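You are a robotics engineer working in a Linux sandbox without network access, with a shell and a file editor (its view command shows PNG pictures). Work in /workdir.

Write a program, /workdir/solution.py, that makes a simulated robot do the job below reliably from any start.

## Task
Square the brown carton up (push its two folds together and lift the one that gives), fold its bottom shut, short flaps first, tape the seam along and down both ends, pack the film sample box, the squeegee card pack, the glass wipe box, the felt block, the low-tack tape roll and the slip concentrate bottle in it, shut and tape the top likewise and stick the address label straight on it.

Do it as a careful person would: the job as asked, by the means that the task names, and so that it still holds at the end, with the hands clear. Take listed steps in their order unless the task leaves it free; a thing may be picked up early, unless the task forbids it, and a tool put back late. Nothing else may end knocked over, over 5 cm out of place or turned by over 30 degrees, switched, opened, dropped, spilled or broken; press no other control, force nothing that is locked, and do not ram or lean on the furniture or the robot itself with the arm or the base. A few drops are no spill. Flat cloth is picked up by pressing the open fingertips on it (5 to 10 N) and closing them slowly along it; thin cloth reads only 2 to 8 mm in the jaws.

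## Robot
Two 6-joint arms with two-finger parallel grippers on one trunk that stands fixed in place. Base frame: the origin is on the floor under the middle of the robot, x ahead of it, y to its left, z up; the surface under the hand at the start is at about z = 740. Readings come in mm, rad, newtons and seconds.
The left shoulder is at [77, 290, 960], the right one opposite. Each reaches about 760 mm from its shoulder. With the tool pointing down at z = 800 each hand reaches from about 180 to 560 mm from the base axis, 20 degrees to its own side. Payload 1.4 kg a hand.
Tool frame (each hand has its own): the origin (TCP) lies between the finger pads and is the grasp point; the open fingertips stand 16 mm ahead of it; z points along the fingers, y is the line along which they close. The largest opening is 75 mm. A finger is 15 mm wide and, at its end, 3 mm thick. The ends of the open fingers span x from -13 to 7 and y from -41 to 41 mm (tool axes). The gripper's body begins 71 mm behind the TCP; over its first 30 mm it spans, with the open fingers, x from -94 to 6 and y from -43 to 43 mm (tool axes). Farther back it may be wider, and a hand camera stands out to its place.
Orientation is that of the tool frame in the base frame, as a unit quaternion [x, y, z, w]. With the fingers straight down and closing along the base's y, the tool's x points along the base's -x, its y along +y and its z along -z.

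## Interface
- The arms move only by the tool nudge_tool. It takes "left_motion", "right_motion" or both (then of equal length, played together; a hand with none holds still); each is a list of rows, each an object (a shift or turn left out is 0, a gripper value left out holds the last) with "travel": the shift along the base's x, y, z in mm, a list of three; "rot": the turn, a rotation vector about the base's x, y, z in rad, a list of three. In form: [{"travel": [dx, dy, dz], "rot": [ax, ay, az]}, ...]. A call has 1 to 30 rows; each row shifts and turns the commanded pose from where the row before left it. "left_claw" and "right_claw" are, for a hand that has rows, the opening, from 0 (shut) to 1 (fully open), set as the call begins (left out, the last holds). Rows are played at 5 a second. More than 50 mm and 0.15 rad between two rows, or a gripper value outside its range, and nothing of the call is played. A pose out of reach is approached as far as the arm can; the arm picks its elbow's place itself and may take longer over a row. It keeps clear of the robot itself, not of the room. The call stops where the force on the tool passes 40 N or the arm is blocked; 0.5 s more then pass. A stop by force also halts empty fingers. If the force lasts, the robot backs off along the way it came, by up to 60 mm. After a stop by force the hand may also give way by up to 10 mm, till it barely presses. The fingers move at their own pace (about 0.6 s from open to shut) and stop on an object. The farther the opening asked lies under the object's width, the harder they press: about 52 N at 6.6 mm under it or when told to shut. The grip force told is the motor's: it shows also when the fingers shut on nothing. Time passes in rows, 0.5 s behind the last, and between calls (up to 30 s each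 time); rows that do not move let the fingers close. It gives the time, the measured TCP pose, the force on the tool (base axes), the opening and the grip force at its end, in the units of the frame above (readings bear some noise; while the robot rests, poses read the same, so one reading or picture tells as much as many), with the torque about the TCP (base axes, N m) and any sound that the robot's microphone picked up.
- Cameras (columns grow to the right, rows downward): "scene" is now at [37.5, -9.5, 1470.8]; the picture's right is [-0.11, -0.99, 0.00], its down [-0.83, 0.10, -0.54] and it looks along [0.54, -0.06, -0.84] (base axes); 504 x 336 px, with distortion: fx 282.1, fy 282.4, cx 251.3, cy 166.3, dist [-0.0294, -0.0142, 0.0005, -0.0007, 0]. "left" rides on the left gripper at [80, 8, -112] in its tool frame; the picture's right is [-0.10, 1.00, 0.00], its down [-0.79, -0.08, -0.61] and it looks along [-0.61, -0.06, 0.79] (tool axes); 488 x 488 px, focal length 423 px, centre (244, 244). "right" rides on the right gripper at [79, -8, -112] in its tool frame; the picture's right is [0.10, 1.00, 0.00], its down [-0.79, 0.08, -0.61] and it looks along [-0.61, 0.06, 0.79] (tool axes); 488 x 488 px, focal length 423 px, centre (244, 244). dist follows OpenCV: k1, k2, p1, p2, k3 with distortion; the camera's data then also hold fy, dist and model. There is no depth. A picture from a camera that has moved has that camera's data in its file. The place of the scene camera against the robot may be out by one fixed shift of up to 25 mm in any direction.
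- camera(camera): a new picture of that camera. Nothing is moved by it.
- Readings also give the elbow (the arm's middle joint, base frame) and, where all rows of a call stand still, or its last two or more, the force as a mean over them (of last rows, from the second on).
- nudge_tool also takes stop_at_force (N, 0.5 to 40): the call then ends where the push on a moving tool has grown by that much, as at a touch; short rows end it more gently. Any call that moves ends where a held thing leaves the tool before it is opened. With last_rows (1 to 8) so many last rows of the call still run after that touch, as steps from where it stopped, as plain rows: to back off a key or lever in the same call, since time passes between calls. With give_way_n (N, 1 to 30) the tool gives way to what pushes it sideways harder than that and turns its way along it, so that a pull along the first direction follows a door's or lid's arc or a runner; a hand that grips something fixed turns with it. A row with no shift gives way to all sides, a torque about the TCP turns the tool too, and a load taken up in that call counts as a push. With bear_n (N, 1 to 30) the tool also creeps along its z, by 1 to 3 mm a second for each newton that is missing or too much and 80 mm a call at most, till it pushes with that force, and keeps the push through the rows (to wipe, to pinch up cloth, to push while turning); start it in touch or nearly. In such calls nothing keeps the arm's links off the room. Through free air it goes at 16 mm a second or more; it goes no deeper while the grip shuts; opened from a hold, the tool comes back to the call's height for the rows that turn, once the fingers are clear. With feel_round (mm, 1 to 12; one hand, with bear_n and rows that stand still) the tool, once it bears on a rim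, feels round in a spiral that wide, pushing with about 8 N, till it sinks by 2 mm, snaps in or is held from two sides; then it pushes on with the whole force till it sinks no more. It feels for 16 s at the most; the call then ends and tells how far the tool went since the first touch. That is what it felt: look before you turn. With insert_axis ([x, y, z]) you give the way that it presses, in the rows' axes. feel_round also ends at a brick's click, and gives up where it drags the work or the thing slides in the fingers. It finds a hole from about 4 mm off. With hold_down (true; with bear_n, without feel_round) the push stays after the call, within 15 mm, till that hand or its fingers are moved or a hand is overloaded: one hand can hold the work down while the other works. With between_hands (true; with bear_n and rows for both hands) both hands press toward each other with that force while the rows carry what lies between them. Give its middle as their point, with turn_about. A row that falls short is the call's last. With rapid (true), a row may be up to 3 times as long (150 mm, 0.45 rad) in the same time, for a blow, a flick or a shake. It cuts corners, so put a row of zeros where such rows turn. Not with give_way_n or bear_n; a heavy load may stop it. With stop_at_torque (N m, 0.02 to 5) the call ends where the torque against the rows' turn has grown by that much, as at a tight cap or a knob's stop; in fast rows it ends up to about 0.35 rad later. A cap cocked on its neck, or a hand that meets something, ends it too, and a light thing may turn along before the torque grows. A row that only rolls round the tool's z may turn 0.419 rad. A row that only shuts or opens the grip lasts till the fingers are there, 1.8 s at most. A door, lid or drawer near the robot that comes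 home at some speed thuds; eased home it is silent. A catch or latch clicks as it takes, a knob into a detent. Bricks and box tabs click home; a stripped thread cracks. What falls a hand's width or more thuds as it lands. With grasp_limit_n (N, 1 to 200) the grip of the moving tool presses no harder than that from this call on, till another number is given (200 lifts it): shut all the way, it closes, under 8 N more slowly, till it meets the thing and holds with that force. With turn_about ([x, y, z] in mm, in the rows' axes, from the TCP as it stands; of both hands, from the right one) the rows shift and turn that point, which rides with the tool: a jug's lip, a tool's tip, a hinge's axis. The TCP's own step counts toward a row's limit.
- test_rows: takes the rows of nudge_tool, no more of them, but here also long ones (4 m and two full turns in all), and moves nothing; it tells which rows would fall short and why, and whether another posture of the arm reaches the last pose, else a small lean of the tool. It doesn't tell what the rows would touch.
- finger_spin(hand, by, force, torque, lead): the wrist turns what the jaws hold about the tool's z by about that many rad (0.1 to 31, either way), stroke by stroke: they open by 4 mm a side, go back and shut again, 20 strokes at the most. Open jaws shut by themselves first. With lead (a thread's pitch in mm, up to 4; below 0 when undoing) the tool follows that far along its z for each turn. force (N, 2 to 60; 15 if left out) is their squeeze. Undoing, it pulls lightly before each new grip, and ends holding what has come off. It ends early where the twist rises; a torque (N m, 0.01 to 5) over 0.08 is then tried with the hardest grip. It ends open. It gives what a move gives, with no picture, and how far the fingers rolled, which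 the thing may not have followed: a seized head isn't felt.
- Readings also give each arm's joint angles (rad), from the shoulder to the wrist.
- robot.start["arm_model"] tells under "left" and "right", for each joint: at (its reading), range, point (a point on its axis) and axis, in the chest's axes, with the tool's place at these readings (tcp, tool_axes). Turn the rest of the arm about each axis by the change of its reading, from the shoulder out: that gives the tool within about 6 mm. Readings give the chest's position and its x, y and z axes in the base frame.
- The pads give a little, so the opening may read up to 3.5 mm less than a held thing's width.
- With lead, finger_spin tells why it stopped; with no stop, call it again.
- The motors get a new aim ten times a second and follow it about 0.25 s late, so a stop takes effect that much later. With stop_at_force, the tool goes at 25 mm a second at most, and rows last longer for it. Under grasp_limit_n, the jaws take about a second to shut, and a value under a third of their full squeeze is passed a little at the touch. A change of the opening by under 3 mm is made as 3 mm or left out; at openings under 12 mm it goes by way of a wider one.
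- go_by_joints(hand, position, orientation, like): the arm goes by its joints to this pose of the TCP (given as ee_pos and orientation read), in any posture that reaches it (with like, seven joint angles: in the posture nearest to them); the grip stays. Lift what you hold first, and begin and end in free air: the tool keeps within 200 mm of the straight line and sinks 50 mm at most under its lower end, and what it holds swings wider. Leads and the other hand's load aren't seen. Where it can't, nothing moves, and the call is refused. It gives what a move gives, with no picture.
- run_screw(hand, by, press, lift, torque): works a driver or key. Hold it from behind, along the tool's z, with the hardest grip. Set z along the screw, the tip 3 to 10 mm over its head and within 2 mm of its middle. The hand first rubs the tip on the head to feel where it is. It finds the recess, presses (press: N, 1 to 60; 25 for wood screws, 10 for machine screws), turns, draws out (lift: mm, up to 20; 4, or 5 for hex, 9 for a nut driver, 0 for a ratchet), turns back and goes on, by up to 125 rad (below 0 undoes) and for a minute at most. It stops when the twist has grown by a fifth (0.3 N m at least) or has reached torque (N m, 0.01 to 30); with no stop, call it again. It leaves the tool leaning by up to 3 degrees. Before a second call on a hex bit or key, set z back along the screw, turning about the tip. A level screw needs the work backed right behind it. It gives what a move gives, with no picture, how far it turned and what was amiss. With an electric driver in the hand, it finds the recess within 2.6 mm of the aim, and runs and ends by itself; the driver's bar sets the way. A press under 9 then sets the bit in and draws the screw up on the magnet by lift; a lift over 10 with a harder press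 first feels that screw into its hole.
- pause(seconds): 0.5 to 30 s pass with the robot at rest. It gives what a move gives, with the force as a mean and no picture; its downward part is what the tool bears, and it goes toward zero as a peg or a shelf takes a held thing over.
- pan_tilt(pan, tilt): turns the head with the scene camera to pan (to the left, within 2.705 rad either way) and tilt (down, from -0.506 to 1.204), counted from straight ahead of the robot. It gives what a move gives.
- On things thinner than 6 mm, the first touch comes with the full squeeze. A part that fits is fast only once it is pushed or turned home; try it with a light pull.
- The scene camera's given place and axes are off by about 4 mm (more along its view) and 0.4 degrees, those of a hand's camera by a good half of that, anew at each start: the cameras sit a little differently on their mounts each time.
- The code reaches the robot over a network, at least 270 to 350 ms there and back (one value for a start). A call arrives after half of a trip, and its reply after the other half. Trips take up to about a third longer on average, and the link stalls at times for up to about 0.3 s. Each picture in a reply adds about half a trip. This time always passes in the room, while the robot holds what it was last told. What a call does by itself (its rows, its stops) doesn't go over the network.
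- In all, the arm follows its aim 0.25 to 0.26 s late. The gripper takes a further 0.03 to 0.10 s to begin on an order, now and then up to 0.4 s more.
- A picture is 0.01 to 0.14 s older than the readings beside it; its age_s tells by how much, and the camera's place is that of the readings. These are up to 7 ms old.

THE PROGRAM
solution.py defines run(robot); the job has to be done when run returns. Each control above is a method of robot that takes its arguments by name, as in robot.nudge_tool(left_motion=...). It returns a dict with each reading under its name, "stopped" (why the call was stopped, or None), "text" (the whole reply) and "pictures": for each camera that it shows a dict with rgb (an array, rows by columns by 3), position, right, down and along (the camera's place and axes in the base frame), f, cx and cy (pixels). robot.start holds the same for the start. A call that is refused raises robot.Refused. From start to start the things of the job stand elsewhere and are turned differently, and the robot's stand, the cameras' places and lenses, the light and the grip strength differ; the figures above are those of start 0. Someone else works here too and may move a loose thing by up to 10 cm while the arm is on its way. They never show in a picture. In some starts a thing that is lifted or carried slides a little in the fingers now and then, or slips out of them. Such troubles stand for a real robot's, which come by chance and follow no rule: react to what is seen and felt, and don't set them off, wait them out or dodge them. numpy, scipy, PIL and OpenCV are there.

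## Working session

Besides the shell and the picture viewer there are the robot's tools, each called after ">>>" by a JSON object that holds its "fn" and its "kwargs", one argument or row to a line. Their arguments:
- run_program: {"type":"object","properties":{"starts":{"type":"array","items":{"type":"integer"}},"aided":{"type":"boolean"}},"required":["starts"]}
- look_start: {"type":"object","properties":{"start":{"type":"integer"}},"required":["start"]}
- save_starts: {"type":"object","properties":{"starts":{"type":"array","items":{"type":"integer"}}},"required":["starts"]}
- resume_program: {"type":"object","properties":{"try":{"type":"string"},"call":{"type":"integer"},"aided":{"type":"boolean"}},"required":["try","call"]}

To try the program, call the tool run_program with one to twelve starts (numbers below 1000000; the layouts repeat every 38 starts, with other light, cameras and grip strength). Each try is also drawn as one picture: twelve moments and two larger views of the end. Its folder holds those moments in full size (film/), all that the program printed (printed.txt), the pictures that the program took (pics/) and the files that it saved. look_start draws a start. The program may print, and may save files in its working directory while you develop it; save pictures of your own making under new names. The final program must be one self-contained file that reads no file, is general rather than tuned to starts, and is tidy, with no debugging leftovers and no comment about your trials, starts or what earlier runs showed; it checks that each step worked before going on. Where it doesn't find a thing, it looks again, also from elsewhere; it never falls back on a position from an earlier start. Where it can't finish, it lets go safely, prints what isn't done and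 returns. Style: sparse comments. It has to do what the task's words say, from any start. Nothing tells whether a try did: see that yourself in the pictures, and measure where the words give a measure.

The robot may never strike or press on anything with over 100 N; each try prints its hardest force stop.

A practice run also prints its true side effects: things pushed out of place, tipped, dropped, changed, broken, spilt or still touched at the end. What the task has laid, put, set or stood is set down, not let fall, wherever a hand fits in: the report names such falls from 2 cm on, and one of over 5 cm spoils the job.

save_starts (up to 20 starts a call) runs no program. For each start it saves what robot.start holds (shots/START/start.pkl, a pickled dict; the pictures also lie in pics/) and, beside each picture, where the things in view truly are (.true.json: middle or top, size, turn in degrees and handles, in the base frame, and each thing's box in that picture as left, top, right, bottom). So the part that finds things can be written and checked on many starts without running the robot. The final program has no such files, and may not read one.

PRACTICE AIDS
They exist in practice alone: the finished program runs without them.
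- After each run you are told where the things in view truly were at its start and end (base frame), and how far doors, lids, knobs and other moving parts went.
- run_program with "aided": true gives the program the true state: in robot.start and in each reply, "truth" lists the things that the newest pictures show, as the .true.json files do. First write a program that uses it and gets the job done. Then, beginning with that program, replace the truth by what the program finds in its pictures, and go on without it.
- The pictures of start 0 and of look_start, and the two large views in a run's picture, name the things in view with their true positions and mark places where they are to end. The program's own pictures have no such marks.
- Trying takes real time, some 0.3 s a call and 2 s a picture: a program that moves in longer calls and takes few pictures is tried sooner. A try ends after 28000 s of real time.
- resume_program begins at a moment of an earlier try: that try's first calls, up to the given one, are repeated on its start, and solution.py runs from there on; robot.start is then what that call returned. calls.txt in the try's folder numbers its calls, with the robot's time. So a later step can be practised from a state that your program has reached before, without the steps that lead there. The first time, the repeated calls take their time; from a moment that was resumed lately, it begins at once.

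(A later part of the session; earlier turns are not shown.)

```bash
cd /workdir && tools/lg 70_41 "CK down 692" "CK shut bottom 738"; cat tools/pics.py; cat src/see.py src/shapes.py
```

```text
CK down 692s call +318
 >> [693.6] heard: snap
 roll (128.7, -58.0) [126. 0. -57.] F [ 3. -1. -0.] box 470,-89,866 yaw-47
 roll (150.5, -58.0) [148. 1. -59.] F [-0. -1. -1.] box 470,-89,866 yaw-47
 INHAND [713.8] red tape [ 50. -21. -4.] -> [ 48. -16. -3.] w21.8
 INHAND [718.7] red tape [ 48. -16. -3.] -> [ 51. -15. -6.] w21.8
survey v58 733s 0.79 0.98 91 at 474,-92,866 y-46 sh88 Fb85/90 Bb28/? Lb90/? Rb90/?
fold and tape the bottom: the tape does not hold the bottom shut
CK trouble 733s call +334
survey v60 738s 0.78 0.98 95 at 474,-92,865 y-47 sh88 Fb85/90 Bb28/? Lb90/? Rb90/?
 poster [740.98, 123.89, -0.07, 0.52, 424.86, 304.92]
 stock v60 glass 1.76 [509 324] err [ 2. -2.] -0
 stock v60 low-t 1.77 [623 516] err [ 5. -0.] 0
 stock v60 squee 1.84 [708 424] err [ 4. -1.] -1
 stock v60 film 1.89 [434 492] err [ 3. -0.] -1
 stock v60 felt 1.71 [552 425] err [6. 2.] 1
 stock v60 slip 1.67 [415 355] err [3. 0.] 0
survey v61 738s 0.64 0.94 83 at 475,-93,865 y-46 sh89 Fb15/90 Bb29/? Lb84/? Rb39/?
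CK shut bottom 738s call +340
"""pics.py RUN n n .. : saved views side by side -> v/a.png (scene views cropped)"""
import pickle,cv2,numpy as np,glob,sys
a=[x for x in sys.argv[2:] if x[0]!='-']; S=int(__import__("os").environ.get("S",0)) or 400 if len(a)>2 else 480; ims=[]
R=sorted(glob.glob("/workdir/runs/%s_start%s*"%(sys.argv[1].split("_")[0].zfill(3),(sys.argv[1].split("_")+[""])[1])))[0]
for n in a:
    d=pickle.load(open(R+'/v%03d.pkl'%int(n),'rb')); im=d['rgb']
    im=cv2.resize(im,(S,S),interpolation=cv2.INTER_AREA) if im.shape[0]>400 else cv2.resize(im[0:336,84:420] if '-w' in sys.argv else im[50:270,160:380],(S,S),interpolation=cv2.INTER_CUBIC)
    ims.append(cv2.putText(im.copy(),n,(4,18),0,0.6,(255,255,0),2))
k=3 if len(ims)>4 or len(ims)==3 else 2
ims+=[ims[0]*0]*(-len(ims)%k)
cv2.imwrite('/workdir/v/a.png',np.vstack([np.hstack(ims[i:i+k]) for i in range(0,len(ims),k)])[...,::-1])


# ---------------------------------------------------------------- matching shapes to pictures

class Prism:
    """A convex solid: a counter-clockwise polygon drawn out along the z of its frame."""

    def __init__(self, T, polygon, low, high):
        self.pose, self.polygon, self.levels = T, np.asarray(polygon, float), (low, high)

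    def corners(self):
        return apply(self.pose, [(x, y, z) for z in self.levels for x, y in self.polygon])

    def planes(self):
        side = np.roll(self.polygon, -1, 0) - self.polygon
        normals = np.r_[np.c_[side[:, 1], -side[:, 0], 0 * side[:, 0]] / np.linalg.norm(side, axis=1)[:, None], [-EZ, EZ]] @ self.pose[:3, :3].T
        return normals, (normals * self.corners()[[*range(len(side)), 0, -1]]).sum(1)

    def edges(self):
        """Two corners and two faces for each edge."""
        n = len(self.polygon)
        return [edge for i in range(n) for edge in ((i, (i + 1) % n, i, n), (n + i, n + (i + 1) % n, i, n + 1), (i, n + i, (i - 1) % n, i))]


def cuboid(T, half):
    return Prism(T, half[:2] * np.array([(-1, -1), (1, -1), (1, 1), (-1, 1)]), -half[2], half[2])


def drum(T, radius, low, high):
    a = np.arange(20) * math.pi / 10
    return Prism(T, 1.008 * radius * np.c_[np.cos(a), np.sin(a)], low, high)


class Groove:
    """A dark line on a surface."""

    def __init__(self, T, a, b):
        self.ends = apply(T, [a, b])

    def corners(self):
        return self.ends


def corners_of(prisms):
    return [p.corners() for p in prisms]


def cast(origin, rays, prisms):
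    """For each ray how far along it the first solid is met, and the normal there."""
    best, normal = np.full(len(rays), np.inf), np.zeros((len(rays), 3))
    for prism in prisms:
        normals, offsets = prism.planes()
        rate = rays @ normals.T
        t = (offsets - normals @ origin) / np.where(abs(rate) < 1e-9, 1e-9, rate)
        enter = np.where(rate < 0, t, -np.inf)
        hit = (enter.max(1) < np.minimum(np.where(rate >= 0, t, np.inf).min(1), best)) & (enter.max(1) > 0)
        best[hit], normal[hit] = enter.max(1)[hit], normals[enter.argmax(1)[hit]]
    return best, normal


OUTLINE, INNER, GROOVE = range(3)


class Marks:
    """Points along the edges of a shape that a view should show, as blends of the shape's corners."""

    def __init__(self, view, parts, spacing=4.0):
        eye, corners, rows, start = view.pose[:3, 3], np.concatenate(corners_of(parts)), [], 0
        pixels, prisms = view.project(corners), [part for part in parts if isinstance(part, Prism)]
        for prism in prisms:
            normals, offsets = prism.planes()
            front, own = normals @ eye > offsets, pixels[start:start + 2 * len(prism.polygon)]
            width = np.min([np.ptp(prism.polygon, axis=0).min(), np.ptp(prism.levels)]) * view.focal[0] / norm(corners[start] - eye)
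            for a, b, f, g in prism.edges():
                if front[f] != front[g] or front[f] and normals[f] @ normals[g] < 0.7 and width > 4:
                    n = min(int(norm(own[a] - own[b]) / spacing + 0.7), 150)
                    rows += [(start + a, start + b, (i + 0.5) / n, 0, *own.mean(0)) for i in range(n)]
            start += len(own)
        for a in range(start, len(corners), 2):
            n = min(int(norm(pixels[a] - pixels[a + 1]) / spacing), 150)
            rows += [(a, a + 1, (i + 0.5) / n, 1, 0, 0) for i in range(n)]
        rows = np.array(rows).reshape(-1, 6)
        self.ends, self.share = rows[:, :2].astype(int), rows[:, 2:3]
        points = self.points(corners)
        here = view.project(points)
        along = view.project(points + 0.01 * (corners[self.ends[:, 1]] - corners[self.ends[:, 0]])) - here
        across = along[:, ::-1] * (1, -1) / (np.linalg.norm(along, axis=1)[:, None] + 1e-9)
        across *= np.where((across * (here - rows[:, 4:])).sum(1) < 0, -1, 1)[:, None]
        depth = apply(inv(view.pose), points)[:, 2]
        seen = (cast(eye, points - eye, prisms)[0] > 1 - 2.5 / np.maximum(depth, 1)) & view.inside(here, -40) & (depth > 30)
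        (near, facet), (far, beyond) = (cast(eye, view.rays(here + k * across), prisms) for k in (-2.0, 2.0))
        flush = ((facet * beyond).sum(1) > 0.97) & (abs(np.minimum(far, 1e4) - depth) < 0.025 * depth)
        self.kind = np.where(rows[:, 3] > 0, GROOVE, np.where(np.isinf(far), OUTLINE, INNER))
        keep = seen & (~flush | (self.kind == GROOVE))
        self.ends, self.share, self.kind, self.here, self.across = self.ends[keep], self.share[keep], self.kind[keep], here[keep], across[keep]

    def points(self, corners):
        return corners[self.ends[:, 0]] * (1 - self.share) + corners[self.ends[:, 1]] * self.share

    def offsets(self, pixels):
        return ((pixels - self.here) * self.across).sum(1)

    def read(self, view, own, reach):
        """Evidence for an edge at steps across each mark; own tells where the picture has the thing's colours."""
        step = max(0.5, reach / 30)
        self.steps = np.arange(-reach - 4, reach + 4.01, step)
        line = self.here[:, None] + self.steps[:, None] * self.across[:, None]
        side = 1.2 * self.across[:, None, ::-1] * (1, -1)
        colour = sum(sample(view.balanced, line + k * side) for k in (-1, 0, 1)) / 3
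        mine, k = sample(own.astype(np.float32), line), max(1, round(2.5 / step))
        within, without = np.roll(mine, k, 1), np.roll(mine, -k, 1)
        level = ndimage.maximum_filter1d(colour.max(-1), 2 * k + 1, 1) + 0.5
        slope = np.linalg.norm(ndimage.gaussian_filter1d(colour, max(0.7 / step, 0.7), 1, order=1), axis=-1) / step / level
        dip = ndimage.gaussian_filter1d(colour[..., 0], max(1.6 / step, 1), 1, order=2) / step ** 2 / level
        evidence = np.choose(self.kind[:, None], [slope * within * (1 - 0.8 * without) / 0.05, slope * np.maximum(within, without) / 0.035,
                                                  np.maximum(dip, 0) * np.minimum(np.roll(mine, 2 * k, 1), np.roll(mine, -2 * k, 1)) / 0.004])
        self.clear = ndimage.minimum_filter1d(sample(view.open, line) * view.inside(line, 1), 2 * k + 1, 1)
        peak = evidence / (ndimage.maximum_filter1d(evidence, 2 * k + 1, 1) + 1e-6)
        self.evidence = np.minimum(evidence, 1.0) ** 2 * peak ** 6 * self.clear * step

    def match(self, offsets, spread):
        """Where across each mark the edge is likeliest to be, and how sure that is."""
        nearness = np.exp(-0.5 * ((self.steps - offsets[:, None]) / spread) ** 2)
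        weights = self.evidence * nearness
        total = weights.sum(1)
        return weights @ self.steps / (total + 1e-9), total / (total + 0.25), (self.clear * nearness).sum(1) / nearness.sum(1).clip(1e-9)


def slopes(f, x, steps):
    here = f(x)
    return here, np.column_stack([(f(x + d) - here) / d.sum() for d in np.diag(steps)])


def fit(view, own, shape, guess, spread, blurs=(3.0, 1.5), start=None):
    """Adjust the numbers x till the edges of shape(x) lie on the picture's; gives x, the share of edges found, and x's covariance."""
    x, spread, share, normal = np.array(guess if start is None else start, float), np.asarray(spread, float), 0.0, None
    for blur in blurs:
        marks = Marks(view, shape(x))
        if len(marks.kind) < 8:
            return x, 0.0, np.diag(spread ** 2)
        marks.read(view, own, 3.5 * blur)
        offsets, J = slopes(lambda y: marks.offsets(view.project(marks.points(np.concatenate(corners_of(shape(y)))))), x, 1e-3 * spread)
        for width in blur * vec(1.3, 1.3, 1, 1, 0.8, 0.8, 0.7):
            target, sure, clear = marks.match(offsets, width)
            weight = sure * np.where(marks.kind == INNER, 0.5, 1.0) / (0.5 + 0.4 * width) ** 2
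            normal = (J.T * weight) @ J + np.diag(spread ** -2)
            change = np.linalg.solve(normal, (J.T * weight) @ (target - offsets) + (guess - x) / spread ** 2)
            x, offsets = x + change, offsets + J @ change
        outer = (marks.kind == OUTLINE) * clear
        share = float((np.minimum(sure / 0.75, 1) * outer).sum() / (outer.sum() + 3))
    return x, share, np.linalg.inv(normal)


def support(view, own, parts):
    """How many more of a shape's edges the picture shows than not."""
    marks = Marks(view, parts, 3.0)
    marks.read(view, own, 3)
    _, sure, clear = marks.match(np.zeros(len(marks.kind)), 1.3)
    return float(((sure - np.where(marks.kind == OUTLINE, 0.45, 0.25)) * clear).sum())


def cover(view, own, prisms):
    """The share of a shape's outline that has its colours."""
    mask = view.paint(corners_of(prisms)) * view.open
    return float((mask * own).sum() / (mask.sum() + 5))


def search(view, own, shape, guesses, reach):
    """Slide each guess (x, y, ...) by up to reach mm to where its outline covers its colours best; the best come first."""
    gain, found = np.minimum((2 * own - 1) * view.open, view.worktop).astype(np.float32), []
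    for guess in guesses:
        x = np.array(guess, float)
        for span in (reach, min(reach, 12.0)):
            clouds = corners_of(shape(x))
            middle = np.concatenate(clouds).mean(0)
            J = (view.project(middle + np.eye(3)[:2]) - view.project(middle)).T
            left, top, wide, high = cv2.boundingRect(view.paint(clouds).astype(np.uint8))
            if not wide:
                break
            k = int(min(span * abs(J).max(), 200)) + 1
            window = np.pad(gain, k)[top:top + high + 2 * k, left:left + wide + 2 * k]
            scores = cv2.matchTemplate(window, view.paint(clouds)[top:top + high, left:left + wide], cv2.TM_CCORR)
            scores -= 1e-3 * np.hypot(*np.mgrid[-k:k + 1, -k:k + 1])
            x[:2] = view.on_level(view.project(middle) + cv2.minMaxLoc(scores)[3] - k, middle[2])[:2] - middle[:2] + x[:2]
        found.append(((view.paint(corners_of(shape(x))) * gain).sum(), x))
    return [x for _, x in sorted(found, key=lambda a: -a[0])]


# ---------------------------------------------------------------- the things

LENGTH, WIDTH, FLAP, BOARD = 220.0, 150.0, 75.5, 3.5
RIM = {'front': 50.5, 'back': 50.5, 'left': 46.8, 'right': 46.8}
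END = {'top': 1.0, 'bottom': -1.0}
SHORT, LONG = ('left', 'right'), ('front', 'back')


def wall_frames(B, shear):
    """For each wall its inner face's frame (x along it, y outward, z to the top) and its length."""
    across = vec(-math.cos(shear), math.sin(shear), 0)
    out = {}
    for name, middle, along, size in (('front', across * WIDTH / 2, EX, LENGTH), ('back', -across * WIDTH / 2, -EX, LENGTH),
                                      ('left', -EX * LENGTH / 2, across, WIDTH), ('right', EX * LENGTH / 2, -across, WIDTH)):
        out[name] = B @ pose(middle, np.column_stack([along, np.cross(EZ, along), EZ])), size
    return out


def flap_frame(W, wall, end, angle):
    """A flap's frame at its crease: y outward, z to its free edge."""
    return W @ pose((0, 0, END[end] * RIM[wall]), rot(EY, 0 if end == 'top' else math.pi) @ rot(EX, angle))


class Carton:
    """Where the carton is (x to its right wall, z to its top), how square, and how its flaps stand."""

    def __init__(self, B, shear):
        self.pose, self.shear = B, shear
        self.flaps = {(wall, end): 0.0 for wall in RIM for end in END}

    def crease(self, wall, end, angle=0.0):
        return flap_frame(wall_frames(self.pose, self.shear)[wall][0], wall, end, angle)

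    def flap(self, wall, end):
        half = LENGTH / 2 - 1.5 if wall in LONG else WIDTH / 2 - 3
        return block(self.crease(wall, end, self.flaps[wall, end]), (-half, 0, 0), (half, BOARD, FLAP))

    def solids(self, but=()):
        walls = [block(W, (-size / 2, 0, -RIM[wall]), (size / 2, BOARD, RIM[wall]))
                 for wall, (W, size) in wall_frames(self.pose, self.shear).items()]
        return walls + [self.flap(*key) for key in self.flaps if key not in but]

    def prisms(self):
        return [cuboid(*solid) for solid in self.solids()]

    def moved(self, B, shear=None, flaps=()):
        other = Carton(B, self.shear if shear is None else shear)
        other.flaps = {**self.flaps, **dict(flaps)}
        return other

    def settled(self):
        """The carton as it would rest on the table."""
        corners = np.concatenate(corners_of(self.prisms()))
        return self.moved(shifted(self.pose, (TABLE - corners[:, 2].min()) * EZ))


FLAT_SHEAR = rad(2.2)
LYING = np.column_stack([EX, -EZ, EY])


def lying(x, y, yaw, shear=FLAT_SHEAR):
    return Carton(pose((x, y, TABLE + BOARD + WIDTH / 2 * math.sin(shear)), rot(EZ, yaw) @ LYING), shear)


def flat_carton(B):
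    """The flat carton with the creases and slots of its upper side."""
    box = Carton(B, FLAT_SHEAR)
    walls = wall_frames(B, FLAT_SHEAR)
    lines = [Groove(walls[w][0], (5 - walls[w][1] / 2, BOARD, s * RIM[w]), (walls[w][1] / 2 - 5, BOARD, s * RIM[w])) for w in ('left', 'back') for s in (1, -1)]
    lines += [Groove(walls['back'][0], (LENGTH / 2 + dx, BOARD, low), (LENGTH / 2 + dx, BOARD, high)) for dx, low, high in ((0.7, 56, 118), (0.7, -56, -118), (0, -42, 42))]
    return box.prisms() + lines


def level(x, y, yaw, z=TABLE):
    return pose((x, y, z), rot(EZ, yaw))


def place_of(T):
    return vec(T[0, 3], T[1, 3], heading_of(T[:3, 0]))
```

```bash
cd /workdir && cat src/dev.py | cut -c1-260
```

```text
import time, json, sys, pickle
np.set_printoptions(precision=1, suppress=True, linewidth=200)
T0 = time.time()
QUIET = [False]
def _log(self, hands):
    L = self.last
    for h in hands:
        if QUIET[0]: break
        T = self.at(h); a = self.aim(h)
        print('  [%.1f] %s p%s e%s r%s F%s w%.1f' % (L['time_s'], h[0], T[:3, 3].round(0).astype(int), (T[:3, 3] - a[:3, 3]).round(1), np.degrees(rotvec(T @ inv(a))).round(0).astype(int), self.push(h), L[h + '_width']))
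    extra = [l for l in L['text'].split('\n') if not any(l.startswith(k) for k in ('time_s', 'left_', 'right_', 'chest', 'head pan', 'left joints', 'right joints'))]
    extra = [l for l in extra if l and not l.startswith('stops so far')]
    if VERBOSE[0] > 1: print('RAW', ' '.join('%s lead %s F%s' % (h[0], (self.arm[h].sent[:3, 3] - self.reading(h)[:3, 3]).round(), L[h + '_contact_force']) for h in SIDES))
    for h, arm in self.arm.items():
        T = things(L); arm.__dict__.setdefault('rel', None)
        if not arm.taken or not len(arm.holds): arm.rel = None; continue
        c = [(norm(vec(*x['centre']) - self.at(h)[:3, 3]), n) for n, x in T.items() if 'centre' in x and (n == 'red tape gun' if h == 'right' else n in [g.name for g in all_goods()])]
        if c and min(c)[0] < 110:
            x = T[min(c)[1]]; p = apply(inv(self.at(h)), apply(GAUGE[0], x['centre']))
            if arm.rel is not None and norm(p - arm.rel) > 3.5: print('   INHAND [%.1f]' % L['time_s'], min(c)[1][:8], arm.rel.round(), '->', p.round(), 'w%.1f' % self.width(h))
            if arm.rel is None or norm(p - arm.rel) > 3.5: arm.rel = p
    if L['stopped'] or extra: print('   >> [%.1f]' % L['time_s'], ' / '.join(extra)[:300])
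Bot.log = _log
GAUGE = [np.eye(4)]
def things(r):
    t = r.get('truth') or []
    t = t['things'] if isinstance(t, dict) else t
    return {x['name']: x for x in t}
def snap(b, cam='scene', note='', show='carton'):
    r = b.robot.camera(camera=cam)
    T = things(r); o = []
    for n, x in T.items():
        if any(k in n for k in show.split(',')) and 'inside' not in n:
            n = n.replace('brown carton ', '').replace(' flap', '').replace('bottom', 'B').replace('top', 'T')
            if 'now' in x: o.append('%s %d' % (n, x['now']) + (' c%s' % [int(a) for a in x['centre']] if 'wall' in n else ''))
            else: o.append('%s %s y%d t%d' % (n, [int(a) for a in x['centre']], x['yaw'], x['tilt']))
    print('SNAP', cam, note, 'wall %.0f' % (time.time() - T0), '; '.join(o))
    return r
NCALL = [0]
class Counted:
    def __init__(s, r): s.r = r; s.start = r.start; s.Refused = r.Refused
    def __getattr__(s, n):
        f = getattr(s.r, n)
        def g(**k):
            NCALL[0] += 1
            return f(**k)
        return g
def devbot(robot, start=None):
    import os
    robot = Counted(robot)
    b = Bot(robot); S = robot.start
    if robot.start['time_s'] > 0:
        import glob
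        c = []
        for f in glob.glob('/workdir/ck/%s_*.pkl' % start):
            t, x = map(float, os.path.basename(f)[:-4].split('_')[1:3])
            if -0.3 < S['time_s'] - t < 1.6 and abs(x - S['left_ee_pos'][0]) < 1.5: c.append((-os.path.getmtime(f), f))
        key = min(c)[1][9:]
        b.arm, b.memo = pickle.load(open('/workdir/' + key, 'rb'))
        b.arm = {h: Arm.__new__(Arm) for h in SIDES} if False else {h: _arm(d) for h, d in b.arm.items()}
    else:
        b.memo = {}
        S = pickle.load(open('/workdir/v/skew.pkl', 'rb'))
        for h in SIDES:
            b.arm[h].skew = S[str(start), h]; b.resync(h)
    b.start = start; b.solids = b.memo.setdefault('solids', {})
    return b
def _arm(d):
    a = Arm.__new__(Arm); a.opening, a.holds = 0.0, np.zeros((0, 4)); a.__dict__.update(d); return a
def ck(b, note=''):
    L = b.last
    pickle.dump(({h: a.__dict__ for h, a in b.arm.items()}, b.memo), open('/workdir/ck/%s_%.1f_%.1f.pkl' % (b.start, L['time_s'], L['left_ee_pos'][0]), 'wb'))
    print('CK', note, L['time_s'], 'call +%d' % NCALL[0])
def tip(p, R): return pose(np.asarray(p, float) - R @ vec(0, 0, 16), R)
def live(b, keys='wall'):
    T = things(b.last); o = []
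    for n, x in T.items():
        if any(k in n for k in keys.split(',')) and 'inside' not in n:
            n = n.replace('brown carton ', '').replace(' flap', '').replace('bottom', 'B').replace('top', 'T')
            if 'now' in x: o.append('%s %d' % (n, x['now']) + (' c%s' % [int(a) for a in x['centre']] if 'wall' in n else ''))
            else: o.append('%s %s y%d t%d' % (n, [int(a) for a in x['centre']], x['yaw'], x['tilt']))
    return '; '.join(o)
def true_carton(r):
    T = things(r); i = T['brown carton inside']
    return i
CAM = {'left': pose((80, 8, -112), np.column_stack([unit([-0.10, 1, 0]), unit(np.cross([-0.61, -0.06, 0.79], [-0.10, 1, 0])), unit([-0.61, -0.06, 0.79])])),
       'right': pose((79, -8, -112), np.column_stack([unit([0.10, 1, 0]), unit(np.cross([-0.61, 0.06, 0.79], [0.10, 1, 0])), unit([-0.61, 0.06, 0.79])]))}
def look(h, target, d, dist, up):
    """tool pose so that the camera looks along d at target; 'up' = where picture top points"""
    d = unit(d); y = -unit(np.asarray(up, float) - d * np.dot(up, d)); C = pose(np.asarray(target, float) - d * dist, np.column_stack([np.cross(y, d), y, d]))
    U, _, V = np.linalg.svd(CAM[h][:3, :3])
    return C @ turned(np.eye(4), EX, rad(-6)) @ inv(pose(CAM[h][:3, 3], U @ V))
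def save_view(b, h, name):
    r = b.robot.camera(camera=h); p = dict(r['pictures'][h]); v = View(p)
    if h in SIDES: P = b.at(h) @ inv(b.reading(h)) @ v.pose @ small(b.arm[h].skew[16:22])
    else: P = v.pose
    pickle.dump((p, P, {k: b.at(k) for k in SIDES}, things(r)), open(name + '.pkl', 'wb'))
    return r
def gun_true(r):
    g = [x for n, x in things(r).items() if 'gun' in n]
    return pose(g[0]['centre'], rot(EZ, rad(g[0]['yaw']))) if g else None
def gunpose(B, s, z, lam):
    x = vec(-math.sin(lam), 0, -math.cos(lam)); y = vec(-math.cos(lam), 0, math.sin(lam)); R = np.column_stack([x, y, np.cross(x, y)])
    return B @ pose(vec(s, 0, z) - R @ vec(142, -50, 0), R)
def extra(b):
    return [l for l in b.last['text'].split('\n') if not any(l.startswith(k) for k in ('time_s', 'left_', 'right_', 'chest', 'head pan', 'left joints', 'right joints'))]
def box_true(r):
    """box frame: x to right wall, z to top, y to front wall; shear angle"""
    T = things(r); w = [x['now'] for n, x in T.items() if n.endswith(('left wall', 'right wall'))] + [180 - x['now'] for n, x in T.items() if n.endswith('back wall')]
    th = rad(np.mean(w)) if w else rad(88); c, s = 75 * math.cos(th), 75 * math.sin(th)
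    M = dict(front=(-c, s + 1.75), back=(c, -s - 1.75), left=(-111.75, 0), right=(111.75, 0)); P = []; Q = []
    for n, x in T.items():
        k = n.split()[2:]
        if n == 'brown carton': P.append((*M['front'], 0)); Q.append(x['centre'])
        elif n == 'brown carton inside': P.append((-c, s - 74.2, -45)); Q.append(x['top'])
        elif n.startswith('brown') and k[-1] == 'wall': P.append((*M[k[0]], 0)); Q.append(x['centre'])
        elif n.startswith('brown') and k[-1] == 'flap':
            P.append((*M[k[0]], (50.5 if k[0] in ('front', 'back') else 46.8) * (1 if k[1] == 'top' else -1))); Q.append(x['pivot'])
    if len(P) < 3: return None, th
    P, Q = np.array(P), np.array(Q); U, S, V = np.linalg.svd((Q - Q.mean(0)).T @ (P - P.mean(0)))
    if S[1] < 500: return None, th
    R = U @ np.diag([1, 1, np.linalg.det(U @ V)]) @ V
    return pose(Q.mean(0) - R @ P.mean(0), R), th
def boxline(b, r=None):
    r = r or b.last; B, th = box_true(r)
    f = ' '.join('%s%s%d' % (n.split()[2][0].upper(), n.split()[3][0], x['now']) for n, x in sorted(things(r).items(), key=lambda a: a[0].split()[::-1]) if n.endswith('flap') and abs(x['now']) >= 2)
    if B is None: return 'nobox ' + f
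    return 'box %d,%d,%d yaw%.0f%s sh%.0f %s' % (*B[:3, 3], deg(math.atan2(B[1, 0], B[0, 0])), (' z%.2f,%.2f,%.2f' % tuple(B[:3, 2])) * int(abs(B[2, 2]) < 0.9995), deg(th), f)
def state(b, note=''):
    print(note, '%.0fs' % b.last['time_s'], boxline(b), '|', ' '.join('%s e%d,%d,%d F%d,%d,%d' % (h[0], *b.error(h).round(), *b.push(h).round()) for h in SIDES), b.last['stopped'] or '')
def scene(b):
    r = b.robot.camera(camera='scene'); b.last = {**b.last, 'truth': r.get('truth')}; return r

def true_world(b, start=None):
    T = {}
    for c in ('scene', 'left', 'right'): T.update({x['name']: x for x in json.load(open('/workdir/shots/%d/pics/000_%s.true.json' % (b.start, c)))['things']})
    T.update(things(b.last))
    for n, x in T.items():
        if 'size' in x and 'centre' in x and not n.startswith('brown'):
            b.solids[n] = [(pose(x['centre'], rot(EZ, rad(x['yaw']))), vec(*x['size']) / 2)]
    if b.start == 15:
        b.solids['poster'] = [block(np.eye(4), (720, -180, 740), (950, 240, 1010))]
        b.solids.setdefault('label feeder', [block(pose((656, -285, 777)), (-85, -60, -37), (60, 60, 40))])
        b.solids.setdefault('red tape gun', [(pose((475, -390, 769)), vec(160, 70, 29))])
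    see_box(b)
def see_box(b):
    B, th = box_true(b.last)
    if B is not None:
        T = things(b.last); A = b.memo.setdefault('flaps', {})
        A.update({tuple(n.split()[2:4]): rad(x['now']) for n, x in T.items() if n.endswith('flap')})
        c = Carton(B, th); c.flaps.update(A); b.solids['carton'] = c.solids()
    return B, th

VERBOSE = [0]
import builtins
LOG = []
def print(*a, **k):
    if __name__ == '__main__' or 'Fake' in globals(): return builtins.print(*a, **k)
    if not LOG: LOG.append(open('log.txt', 'w'))
    builtins.print(*a, **k, file=LOG[0], flush=True)
class DevJob(Job):
    def __init__(s, robot):
        s.fake = type(robot).__name__ == 'Fake'; QUIET[0] = True
        robot = robot if s.fake else Counted(robot)
        Job.__init__(s, robot); s.gauge = np.eye(4); s.shots = 0; s.T = {}
        S = robot.start
        if s.fake: return robot.setup(s)
        if S['time_s'] > 0:
            import glob, os
            c = []
            for f in glob.glob('/workdir/runs/*/ck_*.pkl'):
                t, x, y = map(float, os.path.basename(f)[:-4].split('_')[1:4])
                if -0.5 < S['time_s'] - t < 15 and abs(x - S['left_joint angles'][0]) < 0.01 and abs(y - S['right_ee_pos'][0]) < 1.5: c.append((abs(S['time_s'] - t) // 2, -os.path.getmtime(f), f))
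            print('resume', min(c)[2]); s.restore(min(c)[2])
    def restore(s, f):
        d = pickle.load(open(f, 'rb')); b = s.bot
        for h in SIDES: b.arm[h].__dict__.update(d['arm'][h])
        b.solids = d['solids']; s.__dict__.update(d['job']); s.box = Carton(None, 0); s.box.__dict__.update(d['box']); s.mind_carton(); GAUGE[0] = s.gauge
        for g, e in zip(s.goods, d['goods']): g.pose = e['pose']; g.__dict__.update({k: v for k, v in e.items() if k not in g.__dict__})
    def ck(s, t=''):
        if s.fake: return print('CK', t, '%.0fs' % s.bot.last['time_s'], 'cpu %.0f' % time.process_time())
        b = s.bot; L = b.last
        d = dict(arm={h: a.__dict__ for h, a in b.arm.items()}, solids=b.solids, box=s.box.__dict__, goods=[g.__dict__ for g in s.goods], job={k: v for k, v in s.__dict__.items() if k not in ('bot', 'box', 'goods', 'fake', 'shots')})
        pickle.dump(d, open('ck_%.1f_%.3f_%.1f_%s.pkl' % (L['time_s'], L['left_joint angles'][0], L['right_ee_pos'][0], t.replace(' ', '-')), 'wb'))
        print('CK', t, '%.0fs' % L['time_s'], 'call +%d' % NCALL[0], 'cpu %.0f' % time.process_time())
    def saw(s, name, v):
        if s.fake: return
        s.shots += 1; s.T.update(things(s.bot.last))
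        pickle.dump(dict(rgb=v.rgb.astype(np.uint8), open=np.packbits(v.open > 0), pose=v.pose, focal=v.focal, centre=v.centre, dist=v.dist, truth=things(s.bot.last), gauge=s.gauge, name=name,
                         box=s.box and dict(s.box.__dict__), taped=s.taped, at={h: s.bot.at(h) for h in SIDES}, w={h: s.bot.width(h) for h in SIDES}, gun=s.gun), open('v%03d.pkl' % s.shots, 'wb'))
    def calibrated(s, S):
        c = s.T.get('brown carton'); print('cal', [round(e.left) for _, _, e in S], s.scene_error[:3], len(s.places))
        if c:
            t = level(*c['centre'][:2], rad(c['yaw'])) @ pose((75, 0, 0)); m = place_of(s.box.pose)
            s.gauge = pose(np.r_[m[:2] - t[:2, 3], 0]); GAUGE[0] = s.gauge; print('gauge', s.gauge[:2, 3], deg(wrap(m[2] - rad(c['yaw']))))
    def truebox(s):
        B, th = box_true(s.bot.last)
        return (None, th) if B is None else (s.gauge @ B, th)
    def surveyed(s, v, box, share, cov, sup):
        B, th = s.truebox(); o = 'survey v%d %.0fs %.2f %.2f %d at %d,%d,%d y%d sh%d' % (s.shots, s.bot.last['time_s'], share, cov, sup, *box.pose[:3, 3], deg(heading_of(box.pose[:3, 0])), deg(box.shear))
        T = things(s.bot.last); fl = {k: deg(a) for k, a in box.flaps.items()}
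        if B is not None: o += ' | err %s r%s sh%.0f' % ((box.pose[:3, 3] - B[:3, 3]).round().astype(int), np.degrees(rotvec(box.pose @ inv(B))).round().astype(int), deg(box.shear - th))
        for k, a in fl.items():
            x = T.get('brown carton %s %s flap' % k)
            if k[1] not in s.taped and (abs(a) > 4 or x and abs(x['now']) > 4): o += ' %s%s%d/%s' % (k[0][0].upper(), k[1][0], a, '%d' % x['now'] if x else '?')
        print(o)
    def confirmed(s, v, parts, share, cov): print('   confirm v%d %.2f %.2f' % (s.shots, share, cov), np.concatenate(corners_of(parts)).mean(0).round())
    def stocked(s, g, P, v):
        x = s.T.get(g.name)
        print('   stock v%d' % s.shots, g.name[:5], '%.2f' % v.score, 'MISSING' if P is None else P[:2, 3].round().astype(int), '' if P is None or not x else 'err %s %.0f' % ((P[:2, 3] - apply(s.gauge, x['centre'])[:2]).round(), 0 if g.is_round else deg(wrap(h
    def rep(s, S, t):
        if not s.fake: print('  roll', t, s.roller(S).round(0), 'F', (s.bot.push('right') @ S[:3, :3]).round(0), boxline(s.bot)[:22])
    def tipnote(s): s.note('tips')
    def shot(s, t, h='right'):
        if s.fake: return
        b = s.bot; s.look(h); print('   ' + t, 'v%d' % s.shots, 'w', b.width(h))
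    def note(s, t):
        if not s.fake: state(s.bot, '   ' + t + ''.join(' %s%s' % (h[0], np.round(s.bot.last[h + '_contact_force']).astype(int)) for h in SIDES) * VERBOSE[0])
    def troubled(s, name, why, attempt):
        if s.fake: raise why
        builtins.print('TROUBLE %.0fs' % s.bot.last['time_s'], name, str(why)[:90]); s.ck('trouble')
        if attempt >= MAXTRY[0]: raise RuntimeError('too many')
MAXTRY = [3]
```

```bash
cd /workdir && for s in 41 42 43 44; do grep -B1 'does not hold' runs/070_start$s/log.txt | grep survey | cut -c1-150; done; sed -n 1,178p src/find.py
```

```text
survey v58 733s 0.79 0.98 91 at 474,-92,866 y-46 sh88 | err [-2  0  0] r[ 0  0 -1] sh0 Fb85/90 Bb28/? Lb90/? Rb90/?
survey v70 966s 0.81 0.98 99 at 482,-70,865 y-47 sh90 Fb89/? Bb64/? Lb90/? Rb90/?
survey v78 1129s 0.81 0.98 101 at 485,-70,865 y-46 sh90 Fb89/? Bb64/? Lb90/? Rb90/?
survey v56 674s 0.75 0.95 83 at 430,-92,866 y-45 sh88 | err [ 2 -1  0] r[0 0 0] sh1 Fb19/90 Bb62/? Lb90/? Rb90/?
survey v205 2244s 0.84 0.99 93 at 424,-91,865 y-41 sh90 | err [-2  1  0] r[1 0 0] sh3 Fb88/90 Bb60/? Lb90/? Rb90/?
survey v60 719s 0.87 0.98 100 at 425,-91,866 y-43 sh89 | err [2 0 0] r[0 0 0] sh2 Fb89/90 Bb61/? Lb90/? Rb90/?


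# ---------------------------------------------------------------- finding things

def brown(view):
    return view.coloured(33, 7, 0.27)


def table_bounds(view):
    """Least and greatest x and y of the plain top in front of the robot."""
    x, y = np.arange(150, 1100, 4.0), np.arange(-800, 801, 4.0)
    pixels = view.project(np.stack(np.meshgrid(x, y, [TABLE], indexing='ij'), -1)[:, :, 0])
    strange = (sample(view.saturation, pixels) > 0.18) | (abs(np.log(sample(view.light, pixels))) > 0.55)
    seen = sample(view.open, pixels) * view.inside(pixels) + 1e-6
    rows = np.average(strange[:, abs(y) < 480], 1, seen[:, abs(y) < 480]) > 0.8
    near, far = x[rows & (x < 400)].max(initial=185), x[rows & (x > 600)].min(initial=1100)
    columns = np.average(strange[(x > near) & (x < far)], 0, seen[(x > near) & (x < far)]) > 0.88
    return np.array([(near, y[columns & (y < -350)].max(initial=-700)), (far, y[columns & (y > 350)].min(initial=700))])


def over_table(view, bounds, z=TABLE):
    spot = view.on_level(view.pixels(), z)[..., :2]
    return ((spot > bounds[0] + (6, 25)) & (spot < bounds[1] - 25)).all(-1) * view.open


def blobs(mask, least):
    """Pixels of the patches in a mask, the largest first."""
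    count, labels, stats, _ = cv2.connectedComponentsWithStats((mask > 0.5).astype(np.uint8))
    order = sorted(range(1, count), key=lambda k: -stats[k, 4])
    return [np.argwhere(labels == k)[:, ::-1] for k in order[:6] if stats[k, 4] >= least]


def oblong(points):
    """Middle, heading of the long side and size of the least rectangle round points on a level."""
    middle, (a, b), angle = cv2.minAreaRect(points[:, :2].astype(np.float32))
    return vec(*middle, rad(angle + 90 * (b > a))), vec(max(a, b), min(a, b))


def slot_contrast(view, B):
    slots = np.concatenate([np.linspace(*line.corners(), 20) for line in flat_carton(B)[-3:-1]])
    light = sample(view.light, view.project(slots[:, None] + np.arange(-14, 15, 2)[:, None] * B[:3, 0]))
    return float(np.median(1 - light.min(1) / np.median(light, 1)))


def spot_flat(view):
    """Place and heading of the flat carton, or None."""
    own = brown(view)
    solid = cv2.morphologyEx(cv2.morphologyEx(own * view.worktop, cv2.MORPH_CLOSE, np.ones((4, 4))), cv2.MORPH_OPEN, np.ones((15, 15)))

    def shape(x):
        return flat_carton(lying(*x).pose)
    fits = []
    for blob in blobs(solid, 3000)[:2]:
        guess = oblong(view.on_level(blob, TABLE + 10))[0]
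        for x in search(view, own, shape, [guess + (0, 0, rad(a)) for a in (0, -6, 6, -14, 14, 90)], 40)[:3]:
            x = max((x, x + (0, 0, math.pi)), key=lambda x: slot_contrast(view, lying(*x).pose))
            fits.append(fit(view, own, shape, x, (15, 15, 0.1), (6, 3, 1.5)))
    x, share, _ = max(fits, key=lambda f: support(view, own, shape(f[0])), default=(None, 0, None))
    return x if share > 0.6 and cover(view, own, shape(x)) > 0.85 else None


def spot_poster(view, bounds):
    """Solids round the white sheet that leans at the back of the table."""
    beside = view.on_level(view.pixels(), TABLE)[..., 1]
    white = cv2.morphologyEx(view.white(), cv2.MORPH_CLOSE, np.ones((3, 3))) * (beside > bounds[0, 1]) * (beside < bounds[1, 1])
    for blob in blobs(cv2.morphologyEx(white, cv2.MORPH_OPEN, np.ones((2, 2))), 2500):
        spots = view.on_level(blob, TABLE)
        foot = spots[spots[:, 0] < np.percentile(spots[:, 0], 3) + 40]
        if foot[:, 0].min() > 450:
            def shape(x):
                return [cuboid(*block(level(*x[:3]) @ pose(R=rot(EY, x[3])), (0, -x[4] / 2, 0), (4, x[4] / 2, x[5])))]
            low, high = np.percentile(foot, (1, 99), axis=0)
            guess = (low[0], (low[1] + high[1]) / 2, 0, 0.2, high[1] - low[1], 320)
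            x = fit(view, paper(view), shape, guess, (15, 15, 0.05, 0.15, 25, 60), (10, 6, 3, 1.5))[0]
            print('   poster', x.round(2).tolist()) #DEV
            return [block(level(*x[:3]) @ pose(R=rot(EY, x[3])), (-4, -x[4] / 2 - 4, -20), (120, x[4] / 2 + 4, x[5] + 10))]
    return []


def read_flaps(view, own, box, keys):
    """The angles of these flaps at which the borders between the carton's boards best follow the picture's edges."""
    left, top, wide, high = cv2.boundingRect(view.paint(corners_of(box.moved(box.pose, flaps={key: -0.3 for key in keys}).prisms()), 4).astype(np.uint8))
    window = np.s_[top:top + high, left:left + wide]
    rays, clear, own = view.rays(view.pixels()[window]).reshape(-1, 3), view.open[window], own[window]
    colour = view.balanced[window] / np.median(view.light[window][own >= 0.4 * own.max()])
    down, across = (np.linalg.norm(ndimage.gaussian_filter(colour, (0.8, 0.8, 0), order), axis=-1) for order in ((1, 0, 0), (0, 1, 0)))
    slope = np.hypot(down, across) + 1e-6
    sharp = ramp(slope - ndimage.median_filter(slope, 9), 0, 0.05)
    down, across = ((g / slope * sharp - 0.2) * clear for g in (down, across))
    plain = 0.25 * (own * ramp(colour.max(-1), 0.5, 0.75) - 0.9 - 0.7 * sharp) * clear

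    def depth(solid):
        return cast(view.pose[:3, 3], rays, [cuboid(*solid)])[0].reshape(high, wide)
    angles = {key: np.radians(range(-10, 101 if key[0] in SHORT else 91, 5)) for key in keys}
    layers = {key: [depth(box.moved(box.pose, flaps={key: a}).flap(*key)) for a in angles[key]] for key in keys}
    fixed = [np.full((high, wide), 1e5)] + [depth(solid) for solid in box.solids(but=keys)]
    ground, board = np.min(fixed, 0), np.argmin(fixed, 0) + len(keys) + 1

    def score(picks):
        nearest = np.argmin([ground] + [layers[key][k] for key, k in picks.items()], 0)
        ids = np.where(nearest > 0, nearest, board).astype(np.uint8)
        edges = ((ids[1:] != ids[:-1]) * (down[1:] + down[:-1])).sum() + ((ids[:, 1:] != ids[:, :-1]) * (across[:, 1:] + across[:, :-1])).sum()
        faces = plain[(nearest > 0) & (cv2.morphologyEx(ids, cv2.MORPH_GRADIENT, np.ones((3, 3))) == 0)].sum()
        return edges / 2 + faces - 15 * sum(min(abs(angles[key][k] - box.flaps[key]), 0.6) for key, k in picks.items())
    picks = {key: int(np.argmin(abs(angles[key] - box.flaps[key]))) for key in keys}
    for key in keys * 2:
        picks[key] = max(range(len(angles[key])), key=lambda k: score({**picks, key: k}))
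    view.curves = {key: np.array([score({**picks, key: k}) for k in range(len(angles[key]))]) for key in keys} #DEV
    return {key: angles[key][k] for key, k in picks.items()}


def gun_shape(G):
    return [drum(G @ pose(ROLL), 53.5, -24, 24), cuboid(*block(G, (-153, -30, -15), (-30, -8, 15)))]


def gun_colours(view):
    return np.maximum(view.coloured(2, 9, 0.42), view.coloured(24, 12, 0.55))


def spot_gun(view, free):
    own = gun_colours(view)
    for blob in blobs(own * free, 300)[:3]:
        middle = view.on_level(blob, GUN_LEVEL).mean(0)

        def shape(x):
            return gun_shape(level(*x, GUN_LEVEL))
        best = search(view, own, shape, [(*middle[:2], a) for a in np.radians(range(-180, 180, 10))], 50)[0]
        x, share, _ = fit(view, own, shape, best, (15, 15, 0.15))
        if cover(view, own, shape(x)) > 0.7:
            return level(*x, GUN_LEVEL)
    return None


def label_shape(L):
    return [cuboid(L, vec(*LABEL / 2, 0.1))]


def paper(view):
    return cv2.morphologyEx(view.white(), cv2.MORPH_CLOSE, np.ones((5, 5)))


def spot_label(view, free, z):
    """The label's frame with x away from the robot, or None."""
    own = paper(view) * free
    for blob in blobs(own, 250):
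        guess, size = oblong(view.on_level(blob, z))
        if abs(size - LABEL).max() < 22:
            guess[2] = wrap(guess[2], math.pi)
            return level(*fit(view, own, lambda x: label_shape(level(*x, z)), guess, (10, 10, 0.1), (2, 1.2))[0], z)
    return None


def zoom(view, point):
    """Pixels to the millimetre at a point."""
    return view.focal[0] / norm(view.pose[:3, 3] - point)


def good_colours(view, good, point):
    hue = view.coloured(*good.hue)
    own = np.maximum(hue, view.white()) if good.printed else hue
    return cv2.morphologyEx(own.astype(np.float32), cv2.MORPH_CLOSE, np.ones((int(3 + 4 * zoom(view, point)),) * 2))


def spot_good(view, good, free):
    """The pose on the table in which a good fits the picture, or None."""
    found = []
    for blob in blobs(view.coloured(*good.hue) * free, 12)[:3]:
        middle = view.on_level(blob, TABLE + good.size[2] / 2).mean(0)
        own, blur = good_colours(view, good, middle), max(1.2, 1.5 * zoom(view, middle))

        def shape(x):
            return good.shape(level(*x))
        for start in search(view, own, shape, [(*middle[:2], a) for a in np.radians([0] if good.is_round else range(0, 180, 12))], 30)[:2]:
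            x, share, _ = fit(view, own, shape, start, (10, 10, 1e-3 if good.is_round else 0.2), (1.8 * blur, blur))
            found.append((share + cover(view, own, shape(x)), level(*x)))
    score, P = max(found, key=lambda f: f[0], default=(0, None))
    view.score = score #DEV
    return P if score > 1.35 else None
```

```bash
cd /workdir && cat tools/vv.py | head -50; cat > /tmp/m.py <<'E'
import pickle,cv2,numpy as np
ims=[]
for s,n in ((41,58),(41,70),(42,56),(44,60)):
    d=pickle.load(open('/workdir/runs/070_start%d/v%03d.pkl'%(s,n),'rb')); im=d['rgb']
    ims.append(cv2.resize(im[70:230,210:370],(480,480),interpolation=cv2.INTER_CUBIC))
cv2.imwrite('/workdir/v/a.png',np.vstack([np.hstack(ims[:2]),np.hstack(ims[2:])])[...,::-1])
E
python3 /tmp/m.py
```

```text
"""vv.py RUN n n n [-t] [-m] : crops of saved views round the carton -> v/a.png (t: true box overlay, m: mask)"""
import sys,glob,os
exec(open('/workdir/tools/lib.py').read())
def loadv(run,n):
    d=pickle.load(open(glob.glob('/workdir/runs/%03d_*'%int(run))[0]+'/v%03d.pkl'%int(n),'rb')) if str(run).isdigit() else pickle.load(open('%s/v%03d.pkl'%(run,int(n)),'rb'))
    P=d['pose']; v=View(dict(rgb=d['rgb'],right=P[:3,0],along=P[:3,2],position=P[:3,3],f=d['focal'][0],fy=d['focal'][1],cx=d['centre'][0],cy=d['centre'][1],dist=d['dist']))
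    v.open=np.unpackbits(d['open'])[:v.open.size].reshape(v.open.shape).astype(np.float32); v.d=d
    v.box=None
    if d['box']: v.box=Carton(None,0); v.box.__dict__.update(d['box'])
    B,th=box_true({'truth':list(d['truth'].values())}); v.true=None
    if B is not None:
        v.true=Carton(d['gauge']@B,th); v.known=[]
        if v.box: v.true.flaps.update(v.box.flaps)
        for k in v.true.flaps:
            x=d['truth'].get('brown carton %s %s flap'%k)
            if x: v.true.flaps[k]=rad(x['now']); v.known.append(k)
    return v
def edges(parts):
    out=[]
    for p in parts:
        c=p.corners()
        out+=[(c[a],c[b]) for a,b,_,_ in p.edges()] if isinstance(p,Prism) else [tuple(c)]
    return out
def crop(v,centre,s,half=70,parts=(),mask=False,gamma=0.8):
    im=cv2.resize((255*(v.rgb/255)**gamma).astype(np.uint8),None,fx=s,fy=s,interpolation=cv2.INTER_CUBIC)
    if mask:
        m=cv2.resize(v.open,None,fx=s,fy=s,interpolation=cv2.INTER_NEAREST)<0.5; im[m]=(im[m]*0.6+(0,0,80)).astype(np.uint8)
    for p,col in parts: draw(v,edges(p),s,col,im)
    if centre is None: return im
    c=(v.project(centre)*s).astype(int); h=int(half*s); im=np.pad(im,((2*h,2*h),(2*h,2*h),(0,0)))
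    return im[c[1]+h:c[1]+3*h,c[0]+h:c[0]+3*h]
if __name__=='__main__':
    a=[x for x in sys.argv[1:] if x[0]!='-']; ims=[]
    for n in a[1:]:
        v=loadv(a[0],n); box=v.true or v.box; sc=v.d['name']=='scene'
        im=np.ascontiguousarray(crop(v,box.pose[:3,3]+30*EZ if sc and '-f' not in sys.argv else None,(3.5 if '-f' not in sys.argv else 1) if sc else 1,70,[(box.prisms(),(0,255,0))]*('-t' in sys.argv),'-m' in sys.argv)); cv2.putText(im,n,(3,14),0,0.5,(255,255,0)); ims.append(im)
    if os.path.exists('/workdir/v/a.png'): os.remove('/workdir/v/a.png')
    tile(ims,min(3,len(ims)),'/workdir/v/a.png')
```

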